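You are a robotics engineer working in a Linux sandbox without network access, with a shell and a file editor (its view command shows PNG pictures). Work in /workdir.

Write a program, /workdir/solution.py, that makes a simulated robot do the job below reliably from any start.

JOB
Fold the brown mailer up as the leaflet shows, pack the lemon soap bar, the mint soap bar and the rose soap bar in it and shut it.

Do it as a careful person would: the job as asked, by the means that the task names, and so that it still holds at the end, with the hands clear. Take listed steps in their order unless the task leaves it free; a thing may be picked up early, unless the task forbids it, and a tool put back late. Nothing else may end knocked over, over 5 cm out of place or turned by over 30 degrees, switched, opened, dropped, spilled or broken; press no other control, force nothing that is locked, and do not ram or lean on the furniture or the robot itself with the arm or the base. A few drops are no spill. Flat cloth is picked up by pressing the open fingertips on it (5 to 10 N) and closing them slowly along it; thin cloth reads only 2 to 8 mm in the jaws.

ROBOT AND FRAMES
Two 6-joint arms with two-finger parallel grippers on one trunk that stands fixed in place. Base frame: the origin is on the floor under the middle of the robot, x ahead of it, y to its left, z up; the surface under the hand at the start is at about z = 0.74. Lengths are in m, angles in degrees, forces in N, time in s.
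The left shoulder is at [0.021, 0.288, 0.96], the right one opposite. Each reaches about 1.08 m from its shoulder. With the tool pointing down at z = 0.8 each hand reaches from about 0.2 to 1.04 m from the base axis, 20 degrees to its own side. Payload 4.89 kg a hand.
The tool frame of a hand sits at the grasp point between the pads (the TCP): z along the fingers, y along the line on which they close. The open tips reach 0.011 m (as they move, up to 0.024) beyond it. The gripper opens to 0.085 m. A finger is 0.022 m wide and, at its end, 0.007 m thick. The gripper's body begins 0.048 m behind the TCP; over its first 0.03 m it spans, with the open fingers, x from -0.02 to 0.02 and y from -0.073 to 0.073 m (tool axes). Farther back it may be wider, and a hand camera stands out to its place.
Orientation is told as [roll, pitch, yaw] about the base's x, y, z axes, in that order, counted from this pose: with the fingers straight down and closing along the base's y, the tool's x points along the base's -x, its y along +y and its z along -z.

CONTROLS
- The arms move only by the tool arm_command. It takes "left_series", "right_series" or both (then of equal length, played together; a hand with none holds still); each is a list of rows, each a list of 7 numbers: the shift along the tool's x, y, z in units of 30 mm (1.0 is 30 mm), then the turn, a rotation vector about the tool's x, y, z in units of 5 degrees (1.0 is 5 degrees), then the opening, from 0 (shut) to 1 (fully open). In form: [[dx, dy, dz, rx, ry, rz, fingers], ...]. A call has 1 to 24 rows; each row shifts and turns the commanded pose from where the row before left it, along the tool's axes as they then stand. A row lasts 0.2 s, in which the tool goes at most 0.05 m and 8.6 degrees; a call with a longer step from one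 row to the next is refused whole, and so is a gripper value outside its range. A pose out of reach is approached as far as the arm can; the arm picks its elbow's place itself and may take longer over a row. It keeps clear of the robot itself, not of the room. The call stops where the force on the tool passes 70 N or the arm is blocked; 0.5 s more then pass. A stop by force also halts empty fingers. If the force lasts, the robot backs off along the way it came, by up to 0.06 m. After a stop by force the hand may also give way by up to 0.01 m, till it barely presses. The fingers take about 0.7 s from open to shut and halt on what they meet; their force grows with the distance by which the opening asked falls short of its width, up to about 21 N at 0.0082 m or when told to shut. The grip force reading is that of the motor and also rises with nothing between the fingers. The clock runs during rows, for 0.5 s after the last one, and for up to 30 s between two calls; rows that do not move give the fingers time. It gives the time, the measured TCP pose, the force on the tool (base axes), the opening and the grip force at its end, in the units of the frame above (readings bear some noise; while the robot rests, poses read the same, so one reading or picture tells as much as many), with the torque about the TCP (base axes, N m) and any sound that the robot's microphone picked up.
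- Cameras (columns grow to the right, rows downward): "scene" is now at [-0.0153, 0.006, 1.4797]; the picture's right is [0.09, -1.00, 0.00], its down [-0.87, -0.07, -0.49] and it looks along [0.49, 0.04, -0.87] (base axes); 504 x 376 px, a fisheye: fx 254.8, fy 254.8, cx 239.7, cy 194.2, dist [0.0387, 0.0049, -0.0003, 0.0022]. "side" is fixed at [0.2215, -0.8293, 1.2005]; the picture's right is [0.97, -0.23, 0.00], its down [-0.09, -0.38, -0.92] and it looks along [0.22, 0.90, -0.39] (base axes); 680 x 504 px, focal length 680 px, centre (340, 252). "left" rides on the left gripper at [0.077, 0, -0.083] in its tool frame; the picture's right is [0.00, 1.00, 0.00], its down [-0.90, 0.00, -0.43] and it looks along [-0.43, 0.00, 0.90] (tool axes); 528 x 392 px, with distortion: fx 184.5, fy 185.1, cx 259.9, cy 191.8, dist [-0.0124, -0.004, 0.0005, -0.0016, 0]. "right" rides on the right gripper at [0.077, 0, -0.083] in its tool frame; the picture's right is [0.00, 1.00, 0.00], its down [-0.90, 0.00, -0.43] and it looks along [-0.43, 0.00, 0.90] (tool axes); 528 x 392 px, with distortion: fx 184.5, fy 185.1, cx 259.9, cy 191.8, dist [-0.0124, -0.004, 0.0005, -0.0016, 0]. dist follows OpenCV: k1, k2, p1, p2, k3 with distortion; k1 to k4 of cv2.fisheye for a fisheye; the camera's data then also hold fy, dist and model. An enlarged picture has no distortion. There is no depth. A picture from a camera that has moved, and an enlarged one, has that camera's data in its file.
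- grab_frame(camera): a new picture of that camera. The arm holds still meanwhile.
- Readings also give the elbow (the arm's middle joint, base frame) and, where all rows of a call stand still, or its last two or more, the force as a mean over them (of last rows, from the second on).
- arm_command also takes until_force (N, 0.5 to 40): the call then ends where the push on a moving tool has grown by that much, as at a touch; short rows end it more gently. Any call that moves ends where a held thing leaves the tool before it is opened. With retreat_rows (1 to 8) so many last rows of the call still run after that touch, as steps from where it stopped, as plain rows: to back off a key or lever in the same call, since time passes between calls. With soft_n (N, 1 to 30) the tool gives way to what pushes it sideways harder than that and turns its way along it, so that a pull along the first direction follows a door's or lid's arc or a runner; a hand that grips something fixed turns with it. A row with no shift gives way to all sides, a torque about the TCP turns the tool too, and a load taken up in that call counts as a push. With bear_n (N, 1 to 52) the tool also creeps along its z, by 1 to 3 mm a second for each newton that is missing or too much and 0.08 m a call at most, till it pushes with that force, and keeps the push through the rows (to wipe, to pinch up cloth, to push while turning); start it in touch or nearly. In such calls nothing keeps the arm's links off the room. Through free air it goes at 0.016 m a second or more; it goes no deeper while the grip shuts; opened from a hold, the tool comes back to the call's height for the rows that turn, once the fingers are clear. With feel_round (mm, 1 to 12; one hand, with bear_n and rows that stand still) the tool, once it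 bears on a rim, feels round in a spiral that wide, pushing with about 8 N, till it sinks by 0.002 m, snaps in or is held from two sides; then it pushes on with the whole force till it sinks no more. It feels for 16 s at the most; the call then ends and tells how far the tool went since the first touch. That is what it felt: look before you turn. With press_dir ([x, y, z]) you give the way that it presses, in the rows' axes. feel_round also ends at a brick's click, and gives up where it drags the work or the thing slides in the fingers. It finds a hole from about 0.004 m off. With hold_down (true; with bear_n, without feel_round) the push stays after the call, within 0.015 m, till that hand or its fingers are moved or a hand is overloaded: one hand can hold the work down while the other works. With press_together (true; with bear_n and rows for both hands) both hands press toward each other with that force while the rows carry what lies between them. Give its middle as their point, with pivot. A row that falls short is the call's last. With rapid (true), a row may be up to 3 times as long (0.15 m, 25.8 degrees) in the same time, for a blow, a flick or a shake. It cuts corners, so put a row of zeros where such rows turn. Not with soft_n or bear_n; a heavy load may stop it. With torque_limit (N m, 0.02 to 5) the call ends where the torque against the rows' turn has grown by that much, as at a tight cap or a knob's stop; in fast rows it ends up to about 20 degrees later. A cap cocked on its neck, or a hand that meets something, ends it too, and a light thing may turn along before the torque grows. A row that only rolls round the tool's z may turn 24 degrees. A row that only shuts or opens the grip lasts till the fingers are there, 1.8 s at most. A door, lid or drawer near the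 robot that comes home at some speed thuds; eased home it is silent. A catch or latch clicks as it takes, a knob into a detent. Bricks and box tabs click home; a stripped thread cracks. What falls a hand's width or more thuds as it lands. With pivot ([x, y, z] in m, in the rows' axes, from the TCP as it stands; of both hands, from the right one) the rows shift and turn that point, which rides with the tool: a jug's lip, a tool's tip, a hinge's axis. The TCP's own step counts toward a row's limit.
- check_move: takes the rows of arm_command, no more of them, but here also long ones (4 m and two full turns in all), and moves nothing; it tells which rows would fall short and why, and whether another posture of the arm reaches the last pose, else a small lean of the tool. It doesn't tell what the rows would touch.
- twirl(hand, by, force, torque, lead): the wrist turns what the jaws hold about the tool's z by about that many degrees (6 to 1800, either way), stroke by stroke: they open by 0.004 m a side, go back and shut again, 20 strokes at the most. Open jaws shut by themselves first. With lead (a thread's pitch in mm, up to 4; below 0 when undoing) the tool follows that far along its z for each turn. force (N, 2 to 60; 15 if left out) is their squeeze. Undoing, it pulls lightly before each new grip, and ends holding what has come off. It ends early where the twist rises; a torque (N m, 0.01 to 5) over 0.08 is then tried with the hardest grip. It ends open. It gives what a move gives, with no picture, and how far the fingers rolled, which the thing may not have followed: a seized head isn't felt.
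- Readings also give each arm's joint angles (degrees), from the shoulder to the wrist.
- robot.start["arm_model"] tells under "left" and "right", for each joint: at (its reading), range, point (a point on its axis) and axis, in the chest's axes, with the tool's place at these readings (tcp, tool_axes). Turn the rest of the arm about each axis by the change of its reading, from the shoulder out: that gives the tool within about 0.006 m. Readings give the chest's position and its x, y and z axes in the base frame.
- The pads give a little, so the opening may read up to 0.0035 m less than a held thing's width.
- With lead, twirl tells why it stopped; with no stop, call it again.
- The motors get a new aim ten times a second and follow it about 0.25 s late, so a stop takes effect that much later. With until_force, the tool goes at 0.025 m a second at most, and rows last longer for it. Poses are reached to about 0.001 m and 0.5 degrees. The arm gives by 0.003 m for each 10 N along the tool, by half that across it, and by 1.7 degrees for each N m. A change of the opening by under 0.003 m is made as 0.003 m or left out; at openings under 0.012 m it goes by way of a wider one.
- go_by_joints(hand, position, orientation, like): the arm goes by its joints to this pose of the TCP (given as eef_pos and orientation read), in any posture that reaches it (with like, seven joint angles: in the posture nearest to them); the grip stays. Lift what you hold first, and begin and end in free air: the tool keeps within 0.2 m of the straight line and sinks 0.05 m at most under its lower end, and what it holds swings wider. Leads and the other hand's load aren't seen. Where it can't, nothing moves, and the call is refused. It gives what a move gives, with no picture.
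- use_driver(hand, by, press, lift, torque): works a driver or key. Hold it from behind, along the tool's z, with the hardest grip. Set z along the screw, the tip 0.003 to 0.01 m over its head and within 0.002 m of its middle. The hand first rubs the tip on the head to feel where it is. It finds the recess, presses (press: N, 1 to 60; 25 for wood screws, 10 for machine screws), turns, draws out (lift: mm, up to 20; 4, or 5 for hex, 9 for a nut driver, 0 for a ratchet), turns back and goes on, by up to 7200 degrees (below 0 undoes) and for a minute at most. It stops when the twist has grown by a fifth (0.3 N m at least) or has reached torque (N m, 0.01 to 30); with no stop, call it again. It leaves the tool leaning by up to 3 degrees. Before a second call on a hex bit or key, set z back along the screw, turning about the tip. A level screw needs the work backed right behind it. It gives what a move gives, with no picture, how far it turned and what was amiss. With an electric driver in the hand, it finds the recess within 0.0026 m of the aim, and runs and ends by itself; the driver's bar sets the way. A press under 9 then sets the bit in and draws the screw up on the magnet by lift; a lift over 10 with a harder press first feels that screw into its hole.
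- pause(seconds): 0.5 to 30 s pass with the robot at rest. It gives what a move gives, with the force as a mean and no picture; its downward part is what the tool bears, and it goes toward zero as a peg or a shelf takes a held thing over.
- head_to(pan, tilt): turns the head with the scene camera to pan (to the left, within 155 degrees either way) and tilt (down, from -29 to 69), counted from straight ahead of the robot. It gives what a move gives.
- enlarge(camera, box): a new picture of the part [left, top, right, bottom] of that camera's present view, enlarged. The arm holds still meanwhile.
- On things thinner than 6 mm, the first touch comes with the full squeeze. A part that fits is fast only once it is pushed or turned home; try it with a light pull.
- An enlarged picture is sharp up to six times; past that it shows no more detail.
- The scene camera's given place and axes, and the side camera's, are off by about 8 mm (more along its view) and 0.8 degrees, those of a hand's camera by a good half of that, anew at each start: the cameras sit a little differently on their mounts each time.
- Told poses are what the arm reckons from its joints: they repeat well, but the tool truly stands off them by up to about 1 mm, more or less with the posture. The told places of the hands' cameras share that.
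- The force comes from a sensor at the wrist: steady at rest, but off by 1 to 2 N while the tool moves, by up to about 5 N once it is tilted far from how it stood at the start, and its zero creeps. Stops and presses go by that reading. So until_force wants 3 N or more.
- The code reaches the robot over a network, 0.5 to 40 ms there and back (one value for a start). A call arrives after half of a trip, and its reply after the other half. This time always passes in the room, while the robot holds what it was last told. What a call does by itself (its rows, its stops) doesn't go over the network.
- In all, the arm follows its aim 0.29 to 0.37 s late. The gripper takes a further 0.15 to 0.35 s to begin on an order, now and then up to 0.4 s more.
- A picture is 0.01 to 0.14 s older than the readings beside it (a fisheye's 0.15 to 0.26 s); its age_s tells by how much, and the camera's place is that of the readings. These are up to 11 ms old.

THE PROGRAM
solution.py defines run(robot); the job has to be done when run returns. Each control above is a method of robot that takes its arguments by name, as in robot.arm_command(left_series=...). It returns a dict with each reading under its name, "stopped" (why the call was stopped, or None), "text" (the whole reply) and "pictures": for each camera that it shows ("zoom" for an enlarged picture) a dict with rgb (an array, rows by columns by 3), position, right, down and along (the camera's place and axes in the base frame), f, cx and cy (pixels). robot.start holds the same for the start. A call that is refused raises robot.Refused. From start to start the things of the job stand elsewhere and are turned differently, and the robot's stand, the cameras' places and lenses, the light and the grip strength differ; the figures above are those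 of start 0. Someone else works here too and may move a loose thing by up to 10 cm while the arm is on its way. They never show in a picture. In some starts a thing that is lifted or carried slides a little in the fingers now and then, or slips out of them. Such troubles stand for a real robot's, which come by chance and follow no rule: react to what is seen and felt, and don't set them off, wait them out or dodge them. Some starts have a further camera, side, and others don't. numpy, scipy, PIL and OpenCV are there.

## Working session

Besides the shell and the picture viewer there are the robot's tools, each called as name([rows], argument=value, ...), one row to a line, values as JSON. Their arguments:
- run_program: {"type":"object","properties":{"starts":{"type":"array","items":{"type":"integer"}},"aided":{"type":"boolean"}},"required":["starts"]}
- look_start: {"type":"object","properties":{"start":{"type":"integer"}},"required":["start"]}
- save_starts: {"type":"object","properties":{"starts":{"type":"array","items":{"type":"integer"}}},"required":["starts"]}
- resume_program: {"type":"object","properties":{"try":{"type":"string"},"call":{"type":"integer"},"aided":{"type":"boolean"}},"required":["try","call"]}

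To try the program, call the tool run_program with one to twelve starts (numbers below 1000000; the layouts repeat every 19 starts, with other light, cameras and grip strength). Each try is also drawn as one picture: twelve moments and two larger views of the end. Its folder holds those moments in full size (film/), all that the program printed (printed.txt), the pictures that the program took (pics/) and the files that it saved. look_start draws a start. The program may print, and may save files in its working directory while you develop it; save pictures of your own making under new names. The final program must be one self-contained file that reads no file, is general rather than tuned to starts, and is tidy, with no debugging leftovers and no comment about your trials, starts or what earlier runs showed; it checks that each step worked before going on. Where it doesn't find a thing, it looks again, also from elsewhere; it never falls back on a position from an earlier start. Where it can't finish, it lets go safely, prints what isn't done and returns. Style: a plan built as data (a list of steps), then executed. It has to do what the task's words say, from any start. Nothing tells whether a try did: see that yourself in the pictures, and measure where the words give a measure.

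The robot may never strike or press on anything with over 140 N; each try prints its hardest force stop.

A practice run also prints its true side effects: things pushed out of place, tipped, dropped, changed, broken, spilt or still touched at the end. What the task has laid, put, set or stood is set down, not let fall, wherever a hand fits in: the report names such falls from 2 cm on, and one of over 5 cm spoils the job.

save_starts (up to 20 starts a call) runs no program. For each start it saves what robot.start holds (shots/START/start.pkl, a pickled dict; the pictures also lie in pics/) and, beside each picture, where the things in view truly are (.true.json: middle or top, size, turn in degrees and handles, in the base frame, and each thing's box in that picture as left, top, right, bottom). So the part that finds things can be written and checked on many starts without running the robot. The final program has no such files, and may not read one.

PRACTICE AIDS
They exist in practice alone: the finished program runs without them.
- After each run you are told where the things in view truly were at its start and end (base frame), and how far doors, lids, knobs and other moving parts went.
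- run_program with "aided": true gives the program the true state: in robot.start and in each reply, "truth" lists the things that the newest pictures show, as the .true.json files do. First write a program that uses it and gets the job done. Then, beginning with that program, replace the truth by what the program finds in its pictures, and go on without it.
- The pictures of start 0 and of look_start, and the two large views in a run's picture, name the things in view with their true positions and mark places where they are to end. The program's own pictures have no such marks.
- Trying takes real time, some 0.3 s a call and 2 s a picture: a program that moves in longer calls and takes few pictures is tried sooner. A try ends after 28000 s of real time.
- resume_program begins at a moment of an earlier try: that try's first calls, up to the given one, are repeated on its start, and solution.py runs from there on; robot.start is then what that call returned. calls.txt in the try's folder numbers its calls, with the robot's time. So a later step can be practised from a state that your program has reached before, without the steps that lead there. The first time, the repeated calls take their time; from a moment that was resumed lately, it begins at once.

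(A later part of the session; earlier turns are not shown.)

```bash
cd /workdir; ls; wc -l src/*; cat src/g_fold*
```

```text
dev
pics
runs
shots
solution.py
src
src_057
start0
   78 src/a_core.py
   94 src/b_model.py
  257 src/c_vision.py
   88 src/d_arms.py
  132 src/e_job.py
   92 src/f_a_survey.py
  136 src/f_t_bars.py
  163 src/f_u_room.py
  218 src/g_fold.py
   81 src/h_pack.py
   85 src/i_shut.py
   71 src/j_plan.py
 1495 total


# ---------------------------------------------------------------- walls and ears
# Keys are (u, v, w, width, spin, lean_u, lean_v) for the right hand. Card springs back to about 0.6 of the angle
# that it was held at, so each crease is bent well past its aim and kept there for a while.

CREASING_TIME = 12
HOME_PRESS, HARDEST_PRESS = 28, 53
DOUBLE_WALL = 86.2, 93.2

BESIDE_FRONT = Hold([(40, 40, 150, 0, 0, 25, 15), (-18, 28, 35, 0, 0, 25, 15)], (-18, 28, CARD, 0, 0, 25, 15), 10.7, -4)
ON_LID = Hold([(150, 70, 120, 0, 0, 15, -5), (20, 132, 40, 0, 0, 28, -14)], (20, 132, CARD, 0, 0, 28, -14), 9.7)
ON_SIDE = Hold([(192, 0, 110, 56, 90, 5, 0), (192, 0, 35, 56, 90, 5, 0)], (192, 0, CARD, 56, 90, 5, 0), 9.7)
ON_BASE = Hold([(110, -20, 170, 0, 37, 8, -4), (43, -10, 92, 0, 37, 14, -7), (30, -4, 40, 0, 37, 14, -7)],
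               (21, 1, CARD, 0, 37, 14, -7), 6.7)

BACK_EAR = [(175, 36, 60, 85, 90, 10, -4), (163, 38, 24, 85, 90, 13, -7), (138, 38, 18, 85, 90, 18, -8),
            (139, 22, 25, 46, 90, 19, -9), (136, 9, 32, 32, 90, 15, -14), (127, 6, 36, 20, 90, 10, -21),
            (112, 9, 38, 14, 90, 7, -21), (97, 12, 37, 14, 90, 7, -20), (92, 15, 32, 14, 85, 9, -20),
            (85, 20, 23, 0, 58, 10, -20), (74, 23, 14, 0, 45, 10, -19), (63, 30, 13, 0, 45, 8, -20)]
FRONT_EAR = [(142, -100, 66, 0, 45, 8, 8), (137, -98, 18, 0, 45, 10, 8), (136, -64, 17, 0, 45, 14, 8),
             (130, -48, 16, 0, 45, 16, 8), (119, -35, 16, 0, 45, 18, 8), (104, -26, 15, 0, 45, 20, 9),
             (88, -23, 15, 0, 45, 21, 10), (74, -22, 15, 0, 45, 20, 11), (61, -26, 15, 0, 45, 18, 12)]


def both(name, angle):
    return {part(side, name): angle for side in HAND}


def on_face(angle, along):
    """A point on the outer face of a panel bent up by an angle: how far out from the crease, and how high."""
    c, s = cos_sin(angle)
    return along * c + CARD / 2 * s, along * s + CARD / 2 * (1 - c)


def in_front(u, out, w, lean):
    """The key that puts the shut fingers' near edge that far out from the front wall's crease."""
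    c, s = cos_sin(lean)
    return u, -51.7 - out - 11 * c, w - 11 * s, 0, 0, 0, -lean


def behind(u, out, w, lean, crease=51.7):
    """The same for the creases toward the lid."""
    c, s = cos_sin(lean)
    return u, crease + out + 7 * c, w - 7 * s, 0, 90, 0, lean


def lift_edge(job, side, key, length):
    """Raise the edge of a flat panel by pushing against it, which leaves it bent enough to get under."""
    def go(points):
        job.go(side, [key(out, w + level) for out, w in points])

    level, radius = job.feel_level(side, key(length - 12, CARD)), length - 4
    go([(length + 6, w) for w in (12, 6, 2, 0, -.6)] + [(length + gap, -.6) for gap in (5, 3, 1, -1, -4)])
    go([(radius, w) for w in (.5, 2.5, 5)])
    radius -= np.clip((11 - abs(job.force(side)[1])) / 2.5, -2, 3)
    go([radius * cos_sin(angle) for angle in (6, 13, 21, 29, 36)])
    go([(radius + 1) * cos_sin(26), (radius + 3) * cos_sin(16), (length + 4, 12), (length + 4, 3.5)])


def fold_front_wall(job):
    length, side = 61.5, -job.nearer_hand(-130)

    def key(out, w, lean=-4):
        return in_front(28, out, w, lean)

    def under(angle):
        c, s = cos_sin(angle)
        return key(length * c + CARD / 2 * s - np.interp(angle, [45, 70], [2, 0]),
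                   max(3, length * s - np.interp(angle, [55, 90], [7, 14])))

    over = [key(*on_face(angle, 48), lean) for angle, lean in ((105, 0), (120, 3), (135, 8), (146, 10), (156, 10))]
    job.hold(-side, BESIDE_FRONT)
    job.go(side, [(140, -100, 200, 0, 0, 0, 4), key(length - 12, 100)])
    lift_edge(job, side, key, length)
    job.go(side, [under(angle) for angle in (9, 18, 28, 40, 52, 64, 77, 90)] + over)
    job.arms.wait(CREASING_TIME)
    job.go(side, over[-2::-1] + [key(*on_face(90, 48), 3), key(*on_face(72, 48), 3), key(35, 60, 0), key(40, 110, 0),
                                 (150, -60, 170, 0, 10, 0, 0)])
    job.release(-side, BESIDE_FRONT)


def raise_back(job):
    """Stand the tuck flap up, pinch it and draw lid and back wall up by it."""
    length, crease, side = 57, 214.2, job.nearer_hand(270)

    def key(out, w):
        return behind(-10, out, w, -8, crease)

    def far_pad(out, w, width):
        return -10, crease + out - width / 2, w, width, 90, 0, 0

    def pull(angle, width=0):
        out, w = 162.5 * cos_sin(angle)
        return -10, 51.7 + out, w + 33, width, 90, 0, 0

    edge = {angle: length * cos_sin(angle) for angle in (10, 20, 32, 45, 58, 70, 78)}
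    job.hold(-side, ON_LID)
    job.go(side, [(170, 150, 130, 0, 70, 0, 0), (110, 260, 110, 0, 90, 0, -8), key(length - 12, 70)])
    lift_edge(job, side, key, length)
    job.go(side, [key(length + 11, 4), key(length + 11, 32)] + [far_pad(length + 5, 36, 70)] * 2 + [far_pad(length + 5, 12, 70), far_pad(length + 4, 4.5, 70)]
           + [far_pad(edge[angle][0] - 1, max(4.5, edge[angle][1] - 7), 70) for angle in (10, 20, 32, 45, 58)]
           + [far_pad(edge[70][0], 42, 50), far_pad(edge[78][0], 36, 25)] + [far_pad(0, 33, 0)] * 3)
    if not 1.2 < job.arms.measured(side).width < 8:
        raise Trouble('the tuck flap is not between the fingers')
    job.release(-side, ON_LID)
    job.hold(-side, ON_SIDE, look=False)
    job.go(side, [pull(angle) for angle in (3, *range(10, 131, 10), 136)])
    job.arms.wait(4)
    job.go(side, [pull(angle) for angle in (125, 115, 105, 95, 85, 77)] + [pull(77, 30)] * 3
           + [raised(pull(77, 30), 60), (200, 60, 260, 0, 30, 0, 0)])
    job.release(-side, ON_SIDE)


def crease_back_wall(job):
    side = job.nearer_hand(270)
    over = [behind(-10, *on_face(angle, 48), lean)
            for angle, lean in ((66, 38), (80, 36), (92, 32), (106, 24), (122, 15), (136, 8), (146, 5), (157, 5))]
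    job.hold(-side, ON_SIDE)
    job.go(side, [(210, 100, 250, 0, 60, 0, 0), (60, 175, 240, 0, 90, 0, 0), (-10, 180, 150, 0, 90, 0, 15),
                  (-10, 140, 60, 0, 90, 0, 25)] + over[:2])
    job.go(side, over[2:])
    job.arms.wait(CREASING_TIME)
    job.go(side, over[-2:0:-1] + [(-10, 125, 60, 0, 90, 0, 20), (10, 150, 80, 0, 90, 0, 5), (200, 150, 110, 0, 90, 0, 0),
                                  (230, 100, 200, 0, 60, 0, 0)])
    job.release(-side, ON_SIDE)


def fold_back_ear(job, side):
    job.hold(-side, ON_BASE)
    job.go(side, [(215, 20, 130, 40, 70, 0, 0)] + BACK_EAR[:3])
    job.go(side, BACK_EAR[3:5], step=8)
    job.go(side, BACK_EAR[5:9], step=10)
    job.go(side, BACK_EAR[9:])
    job.arms.wait(CREASING_TIME)
    job.go(side, [BACK_EAR[-2], (88, 21, 14, 0, 45, 14, -17), (102, 20, 16, 0, 48, 14, -16), (122, 8, 20, 0, 45, 12, -12),
                  (155, -10, 40, 0, 45, 8, -4), (175, -25, 80, 0, 45, 6, 2), (230, -25, 150, 0, 30, 0, 0)])
    job.release(-side, ON_BASE)


def fold_front_ear(job, side):
    job.hold(-side, ON_BASE)
    job.go(side, [(190, -85, 130, 0, 45, 5, 8)] + FRONT_EAR[:7])
    job.go(side, FRONT_EAR[7:])
    job.arms.wait(CREASING_TIME)
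    job.go(side, FRONT_EAR[-2:-5:-1] + [(125, -15, 20, 0, 45, 16, 4), (155, -10, 50, 0, 30, 10, 0), (200, -20, 150, 0, 0, 5, 0)])
    job.release(-side, ON_BASE)


def square_walls(job):
    """Push the front and back walls upright again: folding the ears leans them out."""
    side = job.nearer_hand(270)
    job.hold(-side, ON_BASE)
    job.go(side, [(150, -100, 130, 0, 0, 0, 0), in_front(60, 40, 90, 0), in_front(60, 40, 50, 0)]
           + [in_front(60, *on_face(angle, 52), 6) for angle in (70, 80, 88, 93)])
    job.go(side, [in_front(60, *on_face(80, 52), 6), in_front(60, 25, 55, 0), in_front(60, 25, 100, 0), (190, -40, 120, 0, 45, 0, 0)])
    job.go(side, [(205, 40, 110, 0, 90, 0, 0), (205, 190, 110, 0, 90, 0, 10), (100, 200, 75, 0, 90, 0, 25), (40, 170, 60, 0, 90, 0, 35)]
           + [behind(40, *on_face(angle, 54), lean) for angle, lean in ((52, 44), (65, 40), (78, 34), (87, 32), (93, 32))])
    job.go(side, [behind(40, *on_face(80, 54), 32), (40, 125, 60, 0, 90, 0, 20), (60, 150, 80, 0, 90, 0, 5),
                  (205, 150, 110, 0, 90, 0, 0), (230, 100, 200, 0, 60, 0, 0)])
    job.release(-side, ON_BASE)


def raise_side_wall(job, side):
    """Curl the far edge of the side up, then carry it over until the outer wall stands."""
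    def go(points, lean):
        job.go(side, [(u + 7, -12, w + level, 0, 0, lean, 0) for u, w in points])

    job.go(side, [(217, -12, 130, 0, 0, -6, 0)])
    level = job.feel_level(side, (217, -12, CARD + .7, 0, 0, -6, 0))
    go([(233.5, 12), (233.5, 6), (233.5, 2.5), (233, .7), (232, .1), (230.5, .1), (227.5, .1), (225.5, .1), (224, .1)], -6)
    go([(224, 1.5), (224, 3), (223.6, 6), (222.2, 12), (219, 22), (213, 33), (205, 44), (197, 52), (187, 59)], -6)
    go([(202, 48), (215, 38), (228, 28), (236, 20)], -6)
    go([(236, 4)], 8)
    job.go(side, [(u + 7, -12, w, 0, 0, np.interp(u, [88, 110, 133, 154], [0, 4, 4, 8]), 0) for u, w in (
        (223, 5), (217, 12), (210, 21), (200, 33), (187, 48), (172, 63), (154, 76), (133, 86), (110, 92), (88, 95), (66, 96), (47, 92))])


def astride(inner, outer, w, tilt=1.):
    """The key that has one pad at u = inner and the other at u = outer."""
    return (inner + outer) / 2, 33 * tilt - 12, w, outer - inner, 0, 0, -36 * tilt


def press_tab_home(job, side):
    """Squeeze the inner wall against the outer one and press both down; returns whether the tab clicks."""
    clicks = job.arms.clicks
    job.go(side, [astride(75, 97, 29), astride(78, 97, 27)] + [astride(82, 97, 25)] * 2 + [astride(*DOUBLE_WALL, 24)] * 3)
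    for w in range(12, -13, -4):
        enough = HOME_PRESS if job.arms.clicks > clicks else HARDEST_PRESS
        job.go(side, [astride(*DOUBLE_WALL, w)] * 2, step=3)
        if job.force(side)[2] > enough:
            break
    job.go(side, [astride(*DOUBLE_WALL, 14)])
    return job.arms.clicks > clicks


def roll_side_wall(job, side):
    """With the jaws astride of the side, roll the inner wall in and lock it."""
    job.go(side, [astride(*key) for key in ((54, 75, 92, 0), (54, 95, 92, 0), (54, 112, 92, 0), (54, 112, 92, 0), (49, 110, 78, .2),
                                            (48, 108, 66, .4), (50, 104, 56, .6), (53, 98, 48, .8))], step=10)
    job.go(side, [astride(62, 97, 39), astride(70, 97, 33)], step=10)
    # The box must be free to line itself up between the jaws.
    job.go(-side, [raised(ON_BASE.spot, 7)])
    for _ in range(ATTEMPTS):
        if press_tab_home(job, side):
            break
        job.go(side, [astride(79, 97, 16)] * 3 + [astride(72, 97, 31)] * 2, step=10)
    else:
        job.go(-side, [raised(ON_BASE.spot, -ON_BASE.depth)], step=4)
    job.go(side, [astride(79, 100, 16)] * 3
           + [astride(79, 100, 50, .6), astride(79, 100, 90, 0), (110, -12, 130, 20, 0, 0, 0), (200, -20, 180, 0, 0, 0, 0)])


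def fold_side(job, side):
    job.hold(-side, ON_BASE)
    raise_side_wall(job, side)
    roll_side_wall(job, side)
    job.release(-side, ON_BASE)
```

```bash
cd /workdir; cat src/d_arms*; cat src/e_job*; cat src/j_plan*
```

```text
# ---------------------------------------------------------------- the arms

MAX_ROWS = 24


def between(a, b, count):
    """Poses at equal steps from a (left out) to b."""
    turn = Rotation.from_matrix(a.R.T @ b.R).as_rotvec()
    return [Pose(a.tip + (b.tip - a.tip) * t, a.R @ Rotation.from_rotvec(turn * t).as_matrix(), a.width + (b.width - a.width) * t)
            for t in np.arange(1, count + 1) / count]


def turn_between(a, b):
    return np.degrees(Rotation.from_matrix(a.R.T @ b.R).magnitude())


def track_along(start, way, step):
    """One pose for each row of a move along a way, at most `step` apart."""
    track = []
    for a, b in zip([start] + way, way):
        rows = max(np.linalg.norm(b.tip - a.tip) / step, turn_between(a, b) / min(8, 3 + step / 4), abs(b.width - a.width) / 22, 1)
        track += between(a, b, int(np.ceil(rows - 1e-6)))
    return track


class Arms:
    def __init__(self, robot):
        self.robot, self.reply = robot, robot.start
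        self.aim = {side: self.measured(side) for side in HAND}
        self.clicks = 0

    def measured(self, side):
        R = rot('xyz', self.reply[HAND[side] + '_orientation']) @ DOWN
        width = float(np.clip(self.reply[HAND[side] + '_grip_width'] * 1000, 0, 85))
        return Pose(np.array(self.reply[HAND[side] + '_eef_pos']) * 1000 + R[:, 2] * tip_length(width), R, width)

    def force(self, side):
        return np.array(self.reply[HAND[side] + '_force'])

    def wait(self, seconds):
        self.reply = self.robot.pause(seconds=seconds)

    def play(self, tracks, guard):
        """Send one call's rows. The fingers get their orders a row early, as they start later than the arm."""
        arguments, aim = {'until_force': guard} if guard else {}, dict(self.aim)
        for side, track in tracks.items():
            rows = arguments[HAND[side] + '_series'] = []
            for pose, following in zip(track[:MAX_ROWS], track[1:] + track[-1:]):
                shift = aim[side].R.T @ (tcp_of(pose) - tcp_of(aim[side])) / 30
                turn = Rotation.from_matrix(aim[side].R.T @ pose.R).as_rotvec(degrees=True) / 5
                rows.append([*map(float, shift), *map(float, turn), float(np.clip(following.width / 85, 0, 1))])
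                aim[side] = pose
        self.reply, self.aim = self.robot.arm_command(**arguments), aim
        self.clicks += bool(re.search(r'heard:.*click', self.reply['text']))

    def move(self, ways, step=36., guard=None, carrying=False):
        """Move the hands along {side: poses}. With a guard (N) a touch ends the move; returns whether one did."""
        tracks = {side: track_along(self.aim[side], way, step) for side, way in ways.items()}
        for _ in range(40):
            length = max(map(len, tracks.values()))
            tracks = {side: track + track[-1:] * (length - len(track)) for side, track in tracks.items()}
            self.play(tracks, guard)
            stopped = self.reply['stopped']
            if stopped:
                wanted, self.aim = self.aim, {side: self.measured(side) for side in HAND}
                if 'left the tool' not in stopped and guard:
                    # A stop also takes the push off a hand that holds the card down.
                    for side in HAND.keys() - ways.keys():
                        if np.linalg.norm(wanted[side].tip - self.aim[side].tip) > 3:
                            self.move({side: [wanted[side]]}, step=4)
                    return True
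                if 'left the tool' not in stopped or carrying:
                    raise Trouble(stopped.split(';')[0])
                # Card that slides out from between the fingers stops a call too; go on from there.
                row = re.search(r'row (\d+)', stopped)
                done = min(int(row.group(1)) if row else MAX_ROWS, length) - 1
                tracks = {side: track_along(self.aim[side], tracks[side][done:] if side in tracks else [wanted[side]], step)
                          for side in HAND}
            elif 'out of reach' in self.reply['text']:
                self.aim.update({side: self.measured(side) for side in tracks})
                raise Trouble('a pose is out of reach')
            elif length <= MAX_ROWS:
                return False
            else:
                tracks = {side: track[MAX_ROWS:] for side, track in tracks.items()}
        raise Trouble('the hands keep being stopped')


# ---------------------------------------------------------------- what the robot knows, and how it looks and holds

PARKED = {side: Pose(np.array([420., -320 * side, 950]), DOWN, 0.) for side in HAND}
WELL_SEEN = .5

# How a hand holds the card down: the keys that lead there, the key where it touches, how much deeper it aims
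# and how far along v, to brace the card against the other hand's push.
Hold = namedtuple('Hold', 'approach spot depth brace', defaults=(0,))


def raised(key, height):
    return (*key[:2], key[2] + height, *key[3:])


class Job:
    def __init__(self, robot):
        self.robot, self.arms = robot, Arms(robot)
        self.cameras = {name: Camera(name) for name in MOUNT_SPREAD}
        self.wide = self.mailer = self.clutter = self.workplace = None
        self.bars = {}

    @property
    def frame(self):
        return self.mailer.frame

    def go(self, side, keys, **options):
        return self.arms.move({side: self.frame.path(keys, side)}, **options)

    def force(self, side):
        """The force on a hand in the mailer's axes."""
        return self.arms.force(side) @ self.frame.R

    def nearer_hand(self, v):
        """The side whose arm is nearer to a point on the mailer's middle line."""
        return 1 if self.frame.point(0, v)[1] < 0 else -1

    def park(self):
        self.arms.move({side: [pose] for side, pose in PARKED.items()})

    def grab(self, name):
        self.arms.wait(.5)
        return Picture(self.cameras[name], self.robot.grab_frame(camera=name)['pictures'][name])

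    def zoom(self, centre, radius):
        """An enlarged scene picture of what lies within a radius of a point."""
        pixel, (rows, columns) = self.wide.project(centre), self.wide.shape
        half = radius * self.wide.data['f'] / np.linalg.norm(centre - self.wide.position)
        left, top = np.clip(pixel - half, 0, [columns - 2 * half, rows - 2 * half])
        box = [int(left), int(top), int(left + 2 * half), int(top + 2 * half)]
        return Picture(self.cameras['scene'], self.robot.enlarge(camera='scene', box=box)['pictures']['zoom'])

    def view_from(self, side, key):
        """A picture from a hand, which goes there from its parking place and back."""
        self.go(side, [key])
        picture = self.grab(HAND[side])
        self.arms.move({side: [PARKED[side]]})
        return picture

    def locate(self, expected):
        """Fit the mailer in the expected shape to a new scene picture, searching for it if it is not where it was."""
        boxed = all(expected.angles[part(side, 'outer wall')] > 80 for side in HAND)
        loose = [name for name, slab in zip(PANELS, expected.slabs) if slab[:, 2].max() > self.frame.origin[2] + 70]
        for turn in (20, 60, 180):
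            picture = self.zoom(expected.frame.point(0, 50, 20), 170 if boxed else 260)
            fitted, share = fit([picture], expected, loose)
            if share > WELL_SEEN:
                self.mailer = self.mailer.moved(fitted.frame)
                return picture, fitted
            expected = search_mailer(self.grab('scene'), expected, 160, turn) or expected
        raise Trouble('the mailer is not seen in the shape that it should have')

    def look(self):
        """Bring the mailer's place up to date; returns how far its corners have moved."""
        before = self.frame
        self.locate(self.mailer)
        return max(np.linalg.norm(self.frame.point(u, 0) - before.point(u, 0)) for u in (-90, 90))

    def confirm(self, creases, views=()):
        """Check in pictures that creases now rest at {name: angle}; the first one is the step's aim."""
        picture, fitted = self.locate(self.mailer.folded(creases))
        pictures = [picture] + [self.view_from(*view) for view in views]
        name = next(iter(creases))
        angle = gauge(pictures, fitted.folded({name: creases[name]}), name)
        if abs(angle - creases[name]) > 20:
            self.mailer = self.mailer.folded({name: angle})
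            raise Trouble(f'the {name} stands at {angle:.0f} degrees instead of {creases[name]}')
        self.mailer = self.mailer.folded(creases)

    def hold(self, side, hold, look=True):
        """Press the card down with one hand, and make sure that it is where it was seen."""
        self.go(side, hold.approach)
        if self.go(side, [raised(hold.spot, 9)], guard=7):
            raise Trouble('something is in the way of the holding hand')
        u, v, w, *rest = hold.spot
        self.go(side, [raised(hold.spot, height) for height in (6, 3, 0, -3)] + [(u, v + hold.brace, w - hold.depth, *rest)])
        if self.force(side)[2] < 9:
            raise Trouble('the holding hand finds nothing to press on')
        if look and self.look() > 6:
            raise Trouble('the mailer has moved')

    def release(self, side, hold):
        self.go(side, [raised(hold.spot, 6)] + hold.approach[::-1])

    def feel_level(self, side, key):
        """Touch the flat card at a key; returns how much higher than believed this hand finds it there."""
        self.go(side, [raised(key, 30), raised(key, 7)])
        touched = self.go(side, [raised(key, -6)], step=2, guard=4)
        level = self.frame.local(self.arms.measured(side).tip)[2] - key[2]
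        if not touched or abs(level) > 4:
            raise Trouble('the flat card is not felt where it should be')
        self.go(side, [raised(key, 12)])
        return level

    def withdraw(self):
        """Let go, and take both hands out of wherever they are to their parking places; a holding hand goes last."""
        bench = self.frame.origin[2]
        for side in sorted(HAND, key=lambda side: self.force(side)[2]):
            if self.arms.reply[HAND[side] + '_grasp_force'] > 8 and self.arms.measured(side).width > BAR_WIDTH - 4:
                self.arms.move({side: [at_height(self.arms.aim[side], bench + 8)]}, step=3, guard=5)
            pose = self.arms.measured(side)
            u, v, w = self.frame.local(pose.tip)
            if w > 240:
                continue
            pose = pose._replace(width=min(pose.width + 20, 85) if pose.width > 1.5 else 0)
            beside = 100 < abs(u) < 160 and abs(v) < 110 and w < 170
            clear = pose._replace(tip=self.frame.point(190 * np.sign(u), v, w + 20)) if beside else backed(pose, 70)
            for way in ([pose] * 4 + [backed(pose, 12), clear], [at_height(clear, bench + 260)]):
                with suppress(Trouble):
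                    self.arms.move({side: way}, step=12)
        self.park()


# ---------------------------------------------------------------- the plan

# `creases` are the angles that the step leaves, its aim first; `views` are hand pictures that help to check them.
Step = namedtuple('Step', 'name action arguments creases views attempts', defaults=((), None, (), ATTEMPTS))


def build_plan():
    over_front_ear = (130, 90, 170, 0, 0, 0, 0)
    beside_box = (200, 0, 130, 0, 90, 0, 0)
    plan = [
        Step('find the blank and the bars', survey),
        Step('make room round the blank', make_room, attempts=8),
        Step('fold the front wall up', fold_front_wall, (), {FRONT: 88, **both('front ear', -18)}),
        Step('raise the back wall and the lid', raise_back, (), {BACK: 76, LID: 3}),
        Step('crease the back wall', crease_back_wall, (), {BACK: 88, LID: 1, **both('back ear', -12)}),
    ]
    for side in (-1, 1):
        plan += [
            Step(f'fold the {HAND[side]} back ear in', fold_back_ear, (side,), {part(side, 'back ear'): 87, BACK: 82}),
            Step(f'fold the {HAND[side]} front ear in', fold_front_ear, (side,), {part(side, 'front ear'): 97, FRONT: 79},
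                 [(side, over_front_ear)]),
        ]
    plan.append(Step('square the front and back walls', square_walls, (), {BACK: 89, FRONT: 89}))
    for side in (1, -1):
        creases = {part(side, name): 90 for name in ('outer wall', 'wall top', 'inner wall', 'front ear', 'back ear')}
        plan.append(Step(f'fold the {HAND[side]} side wall up and roll it in', fold_side, (side,), creases))
    for name, slot in (('lemon', -1), ('mint', 1), ('rose', 0)):
        plan.append(Step(f'pack the {name} soap bar', pack_bar, (name, slot), attempts=8))
    for side in (1, -1):
        plan.append(Step(f'fold the {HAND[side]} lid wing in', fold_wing, (side,), {part(side, 'lid wing'): 88}))
    return plan + [
        Step('crease the tuck flap', crease_flap, (-1,), {FLAP: 37}),
        Step('shut the lid', shut_lid, (-1,), {LID: 90, FLAP: 90}, [(-1, beside_box)]),
    ]


def recover(job):
    """After trouble: get the hands clear and see where the mailer and the bars are now."""
    for action in [Job.withdraw] * bool(job.mailer) + [Job.look, see_bars] * bool(job.clutter):
        try:
            action(job)
        except (Trouble, job.robot.Refused) as trouble:
            print(f'Trouble while recovering: {trouble}')


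def carry_out(job, step):
    """Do a step and check it, trying again where it fails; returns whether it is done."""
    for _ in range(step.attempts):
        try:
            if job.workplace is not None:
                bring_back(job)
            step.action(job, *step.arguments)
            job.park()
            if step.creases:
                job.confirm(step.creases, step.views)
            return True
        except (Trouble, job.robot.Refused) as trouble:
            print(f'Trouble while trying to {step.name}: {trouble}')
            recover(job)
    return False


def run(robot):
    job, plan = Job(robot), build_plan()
    for index, step in enumerate(plan):
        if not carry_out(job, step):
            print('Not done: ' + '; '.join(step.name for step in plan[index:]) + '.')
            return
    print('The mailer is folded, packed and shut.')
```

```bash
cd /workdir; cat src/a_core* src/b_model*; cat dev/build; cat dev/s; ls dev; ls runs | tail -20
```

```text
"""Fold a card mailer from its flat blank, pack three soap bars in it and shut it.

Lengths are in mm, angles in degrees and forces in N. `side` is +1 for the right and -1 for the left.
"""
import re
from collections import namedtuple
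from contextlib import suppress
from functools import cached_property, partial
from itertools import product

import cv2
import numpy as np
from scipy.spatial.transform import Rotation

HAND = {1: 'right', -1: 'left'}
DOWN = np.diag([-1., 1., -1.])
ATTEMPTS = 4

Pose = namedtuple('Pose', 'tip R width')


class Trouble(Exception):
    """A step did not go as it should."""


def rot(axes, degrees):
    return Rotation.from_euler(axes, degrees, degrees=True).as_matrix()


def cos_sin(degrees):
    return np.array([np.cos(np.radians(degrees)), np.sin(np.radians(degrees))])


def grid_of(*axes):
    return np.stack(np.meshgrid(*axes), -1).reshape(-1, len(axes))


def tip_length(width):
    """How far the fingertips reach beyond the TCP at this opening."""
    return np.sqrt(57.15 ** 2 - (width / 2 - 5.4) ** 2) - 32.9


def tcp_of(pose):
    return pose.tip - pose.R[:, 2] * tip_length(pose.width)


def backed(pose, distance):
    return pose._replace(tip=pose.tip - distance * pose.R[:, 2])


def at_height(pose, z):
    return pose._replace(tip=np.append(pose.tip[:2], z))


class Frame:
    """Axes on the bench. For the mailer: u to its right, v toward its lid, w up."""

    def __init__(self, x, y, z, yaw):
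        self.origin = np.array([x, y, z], float)
        self.yaw = yaw
        self.R = rot('z', yaw)

    def point(self, u, v, w=0.):
        return self.origin + self.R @ np.array([u, v, w], float)

    def local(self, point):
        return (np.asarray(point) - self.origin) @ self.R

    def pose(self, u, v, w, width=0., spin=0., lean_u=0., lean_v=0., side=1):
        """The pose for a key: fingertips at (u, v, w), closing along u at spin 0, wrist leaning toward +u and +v.

        Keys are written for the right hand; side -1 mirrors them.
        """
        R = self.R @ rot('y', side * lean_u) @ rot('x', -lean_v) @ rot('z', 90 + side * spin) @ DOWN
        return Pose(self.point(side * u, v, w), R, width)

    def path(self, keys, side=1):
        return [self.pose(*key, side=side) for key in keys]


# ---------------------------------------------------------------- the mailer's shape

CARD = 2.7
FRONT, BACK, LID, FLAP = 'front wall', 'back wall', 'lid', 'tuck flap'

Panel = namedtuple('Panel', 'parent hinge away outline')


def part(side, name):
    return f'{HAND[side]} {name}'


def mirrored(half):
    return half + [(-u, v) for u, v in reversed(half)]


def blank_panels():
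    """The panels of the flat blank, parents first. `away` points from the hinge into the panel."""
    panels = {
        'base': Panel(None, (0, 0), (0, 1), mirrored([(93, -51.7), (93, 51.7)])),
        FRONT: Panel('base', (0, -51.7), (0, -1), mirrored([(91.5, -51.7), (91.5, -114.8)])),
        BACK: Panel('base', (0, 51.7), (0, 1), mirrored([(91.5, 51.7), (91.5, 114.5)])),
        LID: Panel(BACK, (0, 114.5), (0, 1), mirrored([(83.5, 114.5), (83.5, 214.2)])),
        FLAP: Panel(LID, (0, 214.2), (0, 1), mirrored([(78.5, 214.2), (78.5, 253), (71.5, 266.5), (59, 272.5)])),
    }
    ear = [(90, 55), (138.7, 55), (138.7, 97), (112.5, 112), (90, 112.5)]
    wing = [(82.3, 116.1), (92.7, 118.5), (108.7, 127.3), (124.7, 142.6), (137.1, 160.5), (137.1, 189.3), (82.3, 209.5)]
    for side in HAND:
        for name, parent, outline in (
                ('front ear', FRONT, [(u, -v) for u, v in ear]),
                ('back ear', BACK, ear),
                ('lid wing', LID, wing),
                ('outer wall', 'base', [(93, -53.5), (156.3, -53.5), (156.3, 53.5), (93, 53.5)]),
                ('wall top', part(side, 'outer wall'), [(156.3, -50), (163.1, -50), (163.1, 50), (156.3, 50)]),
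                ('inner wall', part(side, 'wall top'), [(163.1, -49), (225.6, -46.5), (225.6, 46.5), (163.1, 49)])):
            outline = [(side * u, v) for u, v in outline]
            panels[part(side, name)] = Panel(parent, (outline[0][0], 0), (side, 0), outline)
    return panels


def rim_samples(outline, spacing=5.):
    """Points along an outline at mid-thickness, and the outline's direction at each."""
    corners = np.c_[outline, np.full(len(outline), CARD / 2)]
    points, directions = [], []
    for a, b in zip(corners, np.roll(corners, -1, axis=0)):
        length = np.linalg.norm(b - a)
        count = max(1, round(length / spacing))
        points += [a + (b - a) * (i + .5) / count for i in range(count)]
        directions += [(b - a) / length] * count
    return corners, np.array(points), np.array(directions)


PANELS = blank_panels()
RIMS = {name: rim_samples(panel.outline) for name, panel in PANELS.items()}


class Mailer:
    """The mailer at one place with its creases at given angles (degrees; 0 is flat)."""

    def __init__(self, frame, angles=()):
        self.frame = frame
        self.angles = {**dict.fromkeys(PANELS, 0.), **dict(angles)}

    def folded(self, angles):
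        return Mailer(self.frame, {**self.angles, **angles})

    def moved(self, frame):
        return Mailer(frame, self.angles)

    @cached_property
    def placings(self):
        placings = {None: (self.frame.R, self.frame.origin)}
        for name, panel in PANELS.items():
            R, shift = placings[panel.parent]
            hinge = np.array([*panel.hinge, CARD / 2])
            bend = cv2.Rodrigues(np.radians(self.angles[name]) * np.array([panel.away[1], -panel.away[0], 0.]))[0]
            placings[name] = R @ bend, shift + R @ (hinge - bend @ hinge)
        del placings[None]
        return placings

    @cached_property
    def slabs(self):
        """For each panel, the corners of both its faces."""
        return [np.vstack([RIMS[name][0] @ R.T + shift + R[:, 2] * face for face in (-CARD / 2, CARD / 2)])
                for name, (R, shift) in self.placings.items()]

    @cached_property
    def rim(self):
        """Points on all panels' edges, the edge's direction there and the panel's normal."""
        rows = [(RIMS[name][1] @ R.T + shift, RIMS[name][2] @ R.T, np.tile(R[:, 2], (len(RIMS[name][1]), 1)))
                for name, (R, shift) in self.placings.items()]
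        return [np.vstack(column) for column in zip(*rows)]
#!/usr/bin/env python3
"""build [final] [last=N] [resume=runs/x/sNN.pkl] [extra=file.py]"""
import sys, glob, zlib, base64, pickle, subprocess
o = dict((a.split('=', 1) + [''])[:2] for a in sys.argv[1:])
s = ''.join(open(f).read() for f in sorted(glob.glob('/workdir/src/*.py')))
if 'final' not in o:
    r = base64.b64encode(zlib.compress(open(o['resume'], 'rb').read())).decode() if 'resume' in o else ''
    if r: print('resume at call', pickle.load(open(o['resume'], 'rb'))['n'])
    s += open('/workdir/dev/shim.py').read() + 'RESUME = %r\nLAST = %s\n' % (r, o.get('last', None))
    if 'extra' in o: s += open(o['extra']).read()
compile(s, 'solution.py', 'exec'); open('/workdir/solution.py', 'w').write(s)
subprocess.run('python3 -m pyflakes /workdir/solution.py 2>/dev/null | grep -v redefinition', shell=True)
#!/usr/bin/env python3
"""short report on the last n runs"""
import sys, glob, re
n = int(sys.argv[1]) if len(sys.argv) > 1 else 1
last = sorted({d.split('/')[-1][:3] for d in glob.glob('/workdir/runs/*')})[-n:]
for d in sorted(glob.glob('/workdir/runs/*')):
    if d.split('/')[-1][:3] not in last: continue
    try: L = open(d + '/log.txt').read().split('\n')
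    except OSError: print(d, 'no log'); continue
    print('#####', d[9:]); step = ''; worst = [0, 0]; share = 1; fmax = (0, ''); gs = []; clicks = 0
    for i, l in enumerate(L):
        if l.startswith('=='): step = l.split()[1]
        elif l.startswith(('!!', 'ALL', 'END', 'Trace', '  File')) or 'Error' in l: print(step, l[:200])
        elif l.startswith('  next'): print(step, l)
        elif l.startswith('  fit'):
            if step != '0': share = min(share, float(l.split()[3]))
            m = re.search(r'err \[(.*?)\]', l)
            if m and step != '0': e = [float(x) for x in m.group(1).split()]; worst = [max(worst[0], abs(e[0]), abs(e[1])), max(worst[1], abs(e[2]))]
        elif l.startswith('  gauge'): gs.append(re.search(r' (-?\d+)( |$)', l).group(1))
        elif 'heard' in l:
            if 'click' in l: clicks += 1
            else: print(step, l)
        elif 'MOVED' in l: print(step, l[:200])
        elif l.startswith('   (') and 'left the tool' not in l and 'changed by' not in l and step != '0': print(step, l)
        for m in re.finditer(r'F (\S+)', l):
            f = max(abs(float(x)) for x in m.group(1).split(','))
            if f > fmax[0]: fmax = (f, step)
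    print('  worst err', worst, 'share', share, 'fmax', fmax, 'clicks', clicks, 'gauges', ' '.join(gs))
a_core.py
b_dbg.py
build
c_walls.py
cam.py
d
d_ears.py
drift.py
e_side.py
ear.py
ear2.py
ear3.py
f_pack.py
fake.py
g_shut.py
geo.py
ik.py
kin.py
l
lay.py
lib.py
m
mk
mont.py
old
opt.py
ov.py
pk.py
reg.py
s
shim.py
sub.py
t.py
t2.py
t3.py
t4.py
t5.py
t6.py
t7.py
t8.py
top.py
v1.py
vt.py
x.py
x1.py
x2.py
x3.py
x4.py
x5.py
x6.py
086_start217
086_start218
086_start219
086_start220
086_start221
087_start218
088_start228
088_start229
088_start230
088_start231
088_start233
088_start234
088_start236
088_start237
088_start241
088_start242
088_start243
088_start244
089_start229
090_start229
```

```bash
cd /workdir; cat src/h_pack* src/f_t_bars*; grep -n -i "step\|trouble" runs/088_start228/log.txt | head -60
```

```text
# ---------------------------------------------------------------- packing

OVER_WALLS = 86


def routes_to_mailer(job, side, grasp, start):
    """Ways round the standing lid to the mailer's side."""
    def at(u, v, yaw):
        return Frame(*job.frame.point(side * u, v), yaw)

    u, v, _ = job.frame.local(start.origin)
    square = place_of(job.frame)[2]
    for lane, w, yaw in grid_of([abs(u), 180, 220, 260], [36, OVER_WALLS, SAFE_HEIGHT], [start.yaw, square, square - 80, square + 80]):
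        if max(abs(yaw - start.yaw), abs(yaw - square)) < 140:
            stops = [(start, w), (at(lane, v, yaw), w), (at(np.clip(lane, 180, 260), min(v, -25), yaw), w)]
            if grasp == PACKING_GRASP:
                yield stops + [(at(165, -15, square), max(w, OVER_WALLS))]
            else:
                yield stops + [(at(195, -25, yaw), w), (at(195, -25, yaw), 25)]


def in_mailer(job, u, w, width):
    return job.frame.pose(u, 4, w, width, lean_v=PACKING_GRASP.lean)


def lies_inside(job, bar):
    return (abs(job.frame.local(bar.origin)[:2]) < (85, 50)).all()


def push_across(job, side, slot, start):
    """Push a bar from u = start to an outer place, which the open hand is too wide to reach."""
    behind_bar = np.clip(start * slot - 36, -40, 0)
    job.arms.move({side: [in_mailer(job, behind_bar * slot, 40, 0)] * 3
                   + [in_mailer(job, u * slot, 12.5, 0) for u in (*np.arange(behind_bar, 17, 8), 19, 22)]
                   + [in_mailer(job, 16 * slot, w, 0) for w in (14, 40)]})


def lay_in(job, name, slot):
    """Fetch a bar and set it down in the mailer; returns the side of the hand that did it."""
    routes, inside = partial(routes_to_mailer, job), partial(in_mailer, job)
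    carry = take_bar(job, name, routes)
    if carry.grasp != PACKING_GRASP:
        set_down(job, name, carry)
        carry = take_bar(job, name, routes, [PACKING_GRASP])

    side, u, squeezed, loose = carry.side, 26 * slot, BAR_WIDTH + SQUEEZED, BAR_WIDTH + LOOSE
    job.look()
    job.arms.move({side: [inside(u, OVER_WALLS, squeezed)]}, carrying=True)
    job.arms.move({side: [inside(u, 8.5 if slot else 14, squeezed)]}, guard=5, carrying=True)
    w = job.frame.local(job.arms.measured(side).tip)[2]
    # There is room under the lid for a bar that has to lie on another one.
    if w > 2 * BAR_HEIGHT:
        beside = Frame(*job.frame.point(195 * side, -25), job.frame.yaw)
        job.arms.move({side: [inside(u, 100, squeezed), grip_pose(PACKING_GRASP, beside, 100)]}, carrying=True)
        set_down(job, name, carry._replace(stops=[(beside, 100)]))
        raise Trouble(f'the {name} bar does not go down into the mailer')
    job.arms.move({side: [inside(u, w, loose)] * 4 + [inside(u, w + 25, loose)]})
    job.arms.move({side: [inside(10 * slot, w + 26, 25)]})
    if slot and w < BAR_HEIGHT:
        push_across(job, side, slot, u)
    return side


def pack_bar(job, name, slot):
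    """Lay a bar in the left (-1), middle (0) or right (1) third of the mailer, unless it has slipped in already."""
    if name not in job.bars:
        find_bar(job, name)
    if lies_inside(job, job.bars[name]):
        side, u = slot or 1, job.frame.local(job.bars[name].origin)[0]
        if 0 < u * slot < 48:
            job.arms.move({side: [in_mailer(job, 0, 110, 0)]})
            push_across(job, side, slot, u)
    else:
        side = lay_in(job, name, slot)
    job.arms.move({side: [in_mailer(job, 10 * side, 110, 30)]})
    bar = bar_in(job, job.grab(HAND[side]), name, job.frame.point(0, 0, CARD + BAR_HEIGHT), 80)
    job.go(side, [(200, -30, 200, 0)])
    if not bar or not lies_inside(job, bar):
        raise Trouble(f'the {name} bar is not seen in the mailer')


# ---------------------------------------------------------------- handling the bars

GRIP_HEIGHT, SAFE_HEIGHT = 8, 260
SQUEEZED, LOOSE, OPEN = -8, 5, 17
ARM_BASES = {side: np.array([60., -420 * side]) for side in HAND}
WRIST_LENGTH, LEAST_REACH = 262, 295
LOOKOUTS = [(140, -30, 160), (0, 160, SAFE_HEIGHT), (190, 160, SAFE_HEIGHT), (240, -10, SAFE_HEIGHT), (20, -30, 160)]

# What the jaws span and how the hand leans. Only the packing grasp fits into the mailer with its lid standing.
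Grasp = namedtuple('Grasp', 'span lean')
PACKING_GRASP = Grasp(BAR_WIDTH, -10)
OTHER_GRASPS = [Grasp(span, lean) for span in (BAR_WIDTH, BAR_LENGTH) for lean in (-35, 0, 35)]

# `start` is the frame of the grasp on the bench, `stops` are the frames and heights that the bar then passes.
Carry = namedtuple('Carry', 'side grasp start stops')

# The hand and the bar in it as balls: x, y, height over the fingertips, radius, and how far y follows the opening.
HAND_BALLS = np.array([(x, y * sign, height, radius, follows * sign) for sign in (-1, 1) for x, y, height, radius, follows in (
    (-27, 14, 5, 10, 0), (27, 14, 5, 10, 0), (0, 3, 12, 11, .5), (0, 12, 50, 17, .5), (0, 43, 90, 20, .1))]
                      + [(0, 0, 120, 42, 0), (0, 0, 190, 45, 0), (76, 0, 122, 34, 0), (-34, 0, 122, 30, 0)], float)


def shortfall(distances, wanted):
    """The squares of what the distances lack, summed over the last axis."""
    return (np.maximum(0, wanted - distances) ** 2).sum(-1)


def block_distance(points, R, shift, corners):
    local = (points - shift) @ R
    return np.linalg.norm(np.maximum(0, np.maximum(corners.min(0) - local, local - corners.max(0))), axis=-1)


def grip_pose(grasp, frame, w=GRIP_HEIGHT, gap=SQUEEZED):
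    return frame.pose(0, 0, w, min(grasp.span + gap, 85), lean_v=grasp.lean)


def approach(grasp, frame):
    """High over a bar, hovering over it, and with the open jaws round it."""
    around = grip_pose(grasp, frame, gap=OPEN)
    return [at_height(backed(around, 72), frame.origin[2] + SAFE_HEIGHT), backed(around, 72), around]


def way_of(carry):
    return [grip_pose(carry.grasp, frame, w) for frame, w in carry.stops]


def tightness(job, carry):
    """How close the hand comes to the mailer, the other bars, the clutter and its own arm's base."""
    way = approach(carry.grasp, carry.start) + way_of(carry)
    poses = track_along(way[0], way[1:], 20)
    x, y, height, radii, follows = HAND_BALLS.T
    balls = np.array([pose.tip + np.c_[x, y + follows * pose.width, -height] @ pose.R.T for pose in poses])
    blocks = [(*job.mailer.placings[name], RIMS[name][0]) for name in PANELS] + [(bar.R, bar.origin, BAR_BLOCK) for bar in job.bars.values()]
    gaps = np.min([block_distance(balls, *block) for block in blocks], axis=0) - radii
    low = np.where(balls[..., 2] - radii < job.frame.origin[2] + 110, .4, .03)
    wrists = np.array([backed(pose, WRIST_LENGTH).tip[:2] for pose in poses])
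    return (shortfall(gaps, 16).sum() + 30 * shortfall(gaps.min(0), 1)
            + (low * np.maximum(0, 16 + radii - job.clutter.distance(balls)) ** 2).sum()
            + shortfall(np.linalg.norm(wrists - ARM_BASES[carry.side], axis=1), LEAST_REACH))


def best_carry(job, bar, routes, grasps):
    """Of all ways to take a bar, and all `routes` from there, the one with the most room and the least height."""
    side, best = 1 if job.frame.local(bar.origin)[0] > 0 else -1, (np.inf, None)
    for grasp in grasps:
        for yaw in (bar.yaw + 90 * (grasp.span == BAR_LENGTH)) % 180 - np.array([0, 180, 360]):
            start = Frame(*bar.origin[:2], job.frame.origin[2], yaw)
            for stops in routes(side, grasp, start) if abs(yaw + 90) < 160 else []:
                carry = Carry(side, grasp, start, stops)
                cost = 1500 * (grasp != PACKING_GRASP) + 3 * stops[0][1] + .5 * abs(yaw + 90) + .2 * sum(
                    np.linalg.norm(a.origin - b.origin) + abs(a.yaw - b.yaw) for (a, _), (b, _) in zip(stops, stops[1:]))
                if cost < best[0]:
                    best = min(best, (cost + tightness(job, carry), carry), key=lambda plan: plan[0])
    return best[1]


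def bar_in(job, picture, name, centre, distance):
    strength, bar = search_bar(picture, name, centre, distance, 1. if distance < 130 else 2.)
    return bar if strength > BAR_SEEN else search_upturned_bar(picture, name, job.frame)


def find_bar(job, name):
    """Look for a bar with the scene camera, and then from the hands, all over the bench."""
    job.park()
    see_bars(job)
    for (u, v, w), side in product(LOOKOUTS, HAND):
        if name not in job.bars:
            bar = bar_in(job, job.view_from(side, (u, v, w)), name, job.frame.point(side * u, v + 30, BAR_HEIGHT), 200)
            job.bars.update({name: bar} if bar else {})
    if name not in job.bars:
        raise Trouble(f'the {name} bar is not in sight')


def hover_over(job, name, routes, grasps):
    """Bring a hand over a bar, following it if it has been moved; returns the plan for carrying it."""
    for _ in range(4):
        if name not in job.bars:
            find_bar(job, name)
        believed = job.bars.pop(name)
        first = best_carry(job, believed, routes, grasps)
        high, hovering, _ = approach(first.grasp, first.start)
        job.arms.move({first.side: [at_height(job.arms.aim[first.side], high.tip[2]), high, hovering]})
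        bar = bar_in(job, job.grab(HAND[first.side]), name, believed.origin, 110)
        if bar and np.linalg.norm(bar.origin - believed.origin) < 15:
            carry = best_carry(job, bar, routes, [first.grasp])
            if carry.side == first.side and abs(carry.start.yaw - first.start.yaw) < 20:
                return carry
        job.bars.update({name: bar} if bar else {})
        job.arms.move({first.side: [high, at_height(PARKED[first.side], high.tip[2])]})
    raise Trouble(f'the {name} bar is not where it was seen')


def take_bar(job, name, routes, grasps=(PACKING_GRASP, *OTHER_GRASPS)):
    """Grip a bar and carry it along the best of the routes."""
    carry = hover_over(job, name, routes, grasps)
    side, around = carry.side, grip_pose(carry.grasp, carry.start, gap=OPEN)
    job.arms.move({side: [backed(around, 45)]})
    if job.arms.move({side: [around]}, guard=6):
        raise Trouble(f'the fingers do not get round the {name} bar')
    job.arms.move({side: [grip_pose(carry.grasp, carry.start, gap=gap) for gap in (10, 2) + (SQUEEZED,) * 4]})
    if abs(job.arms.measured(side).width - carry.grasp.span) > 4:
        raise Trouble(f'the {name} bar is not between the fingers')
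    job.arms.move({side: way_of(carry)}, carrying=True)
    return carry


def set_down(job, name, carry):
    """Lay the bar in the hand on the bench at the end of its route."""
    side, grasp, (frame, _) = carry.side, carry.grasp, carry.stops[-1]
    job.arms.move({side: [grip_pose(grasp, frame, 25)]}, carrying=True)
    job.arms.move({side: [grip_pose(grasp, frame, GRIP_HEIGHT - 2)]}, step=3, guard=5, carrying=True)
    high, hovering, around = approach(grasp, frame)
    job.arms.move({side: [job.arms.aim[side]._replace(width=around.width)] * 4 + [hovering, high]})
    job.bars[name] = Frame(*frame.point(0, 0, BAR_HEIGHT), frame.yaw + 90 * (grasp.span == BAR_LENGTH))
228:!! Trouble while trying to pack the mint soap bar: the mint bar is not where it was seen
250:!! Trouble while trying to pack the mint soap bar: the mint bar is not where it was seen
```

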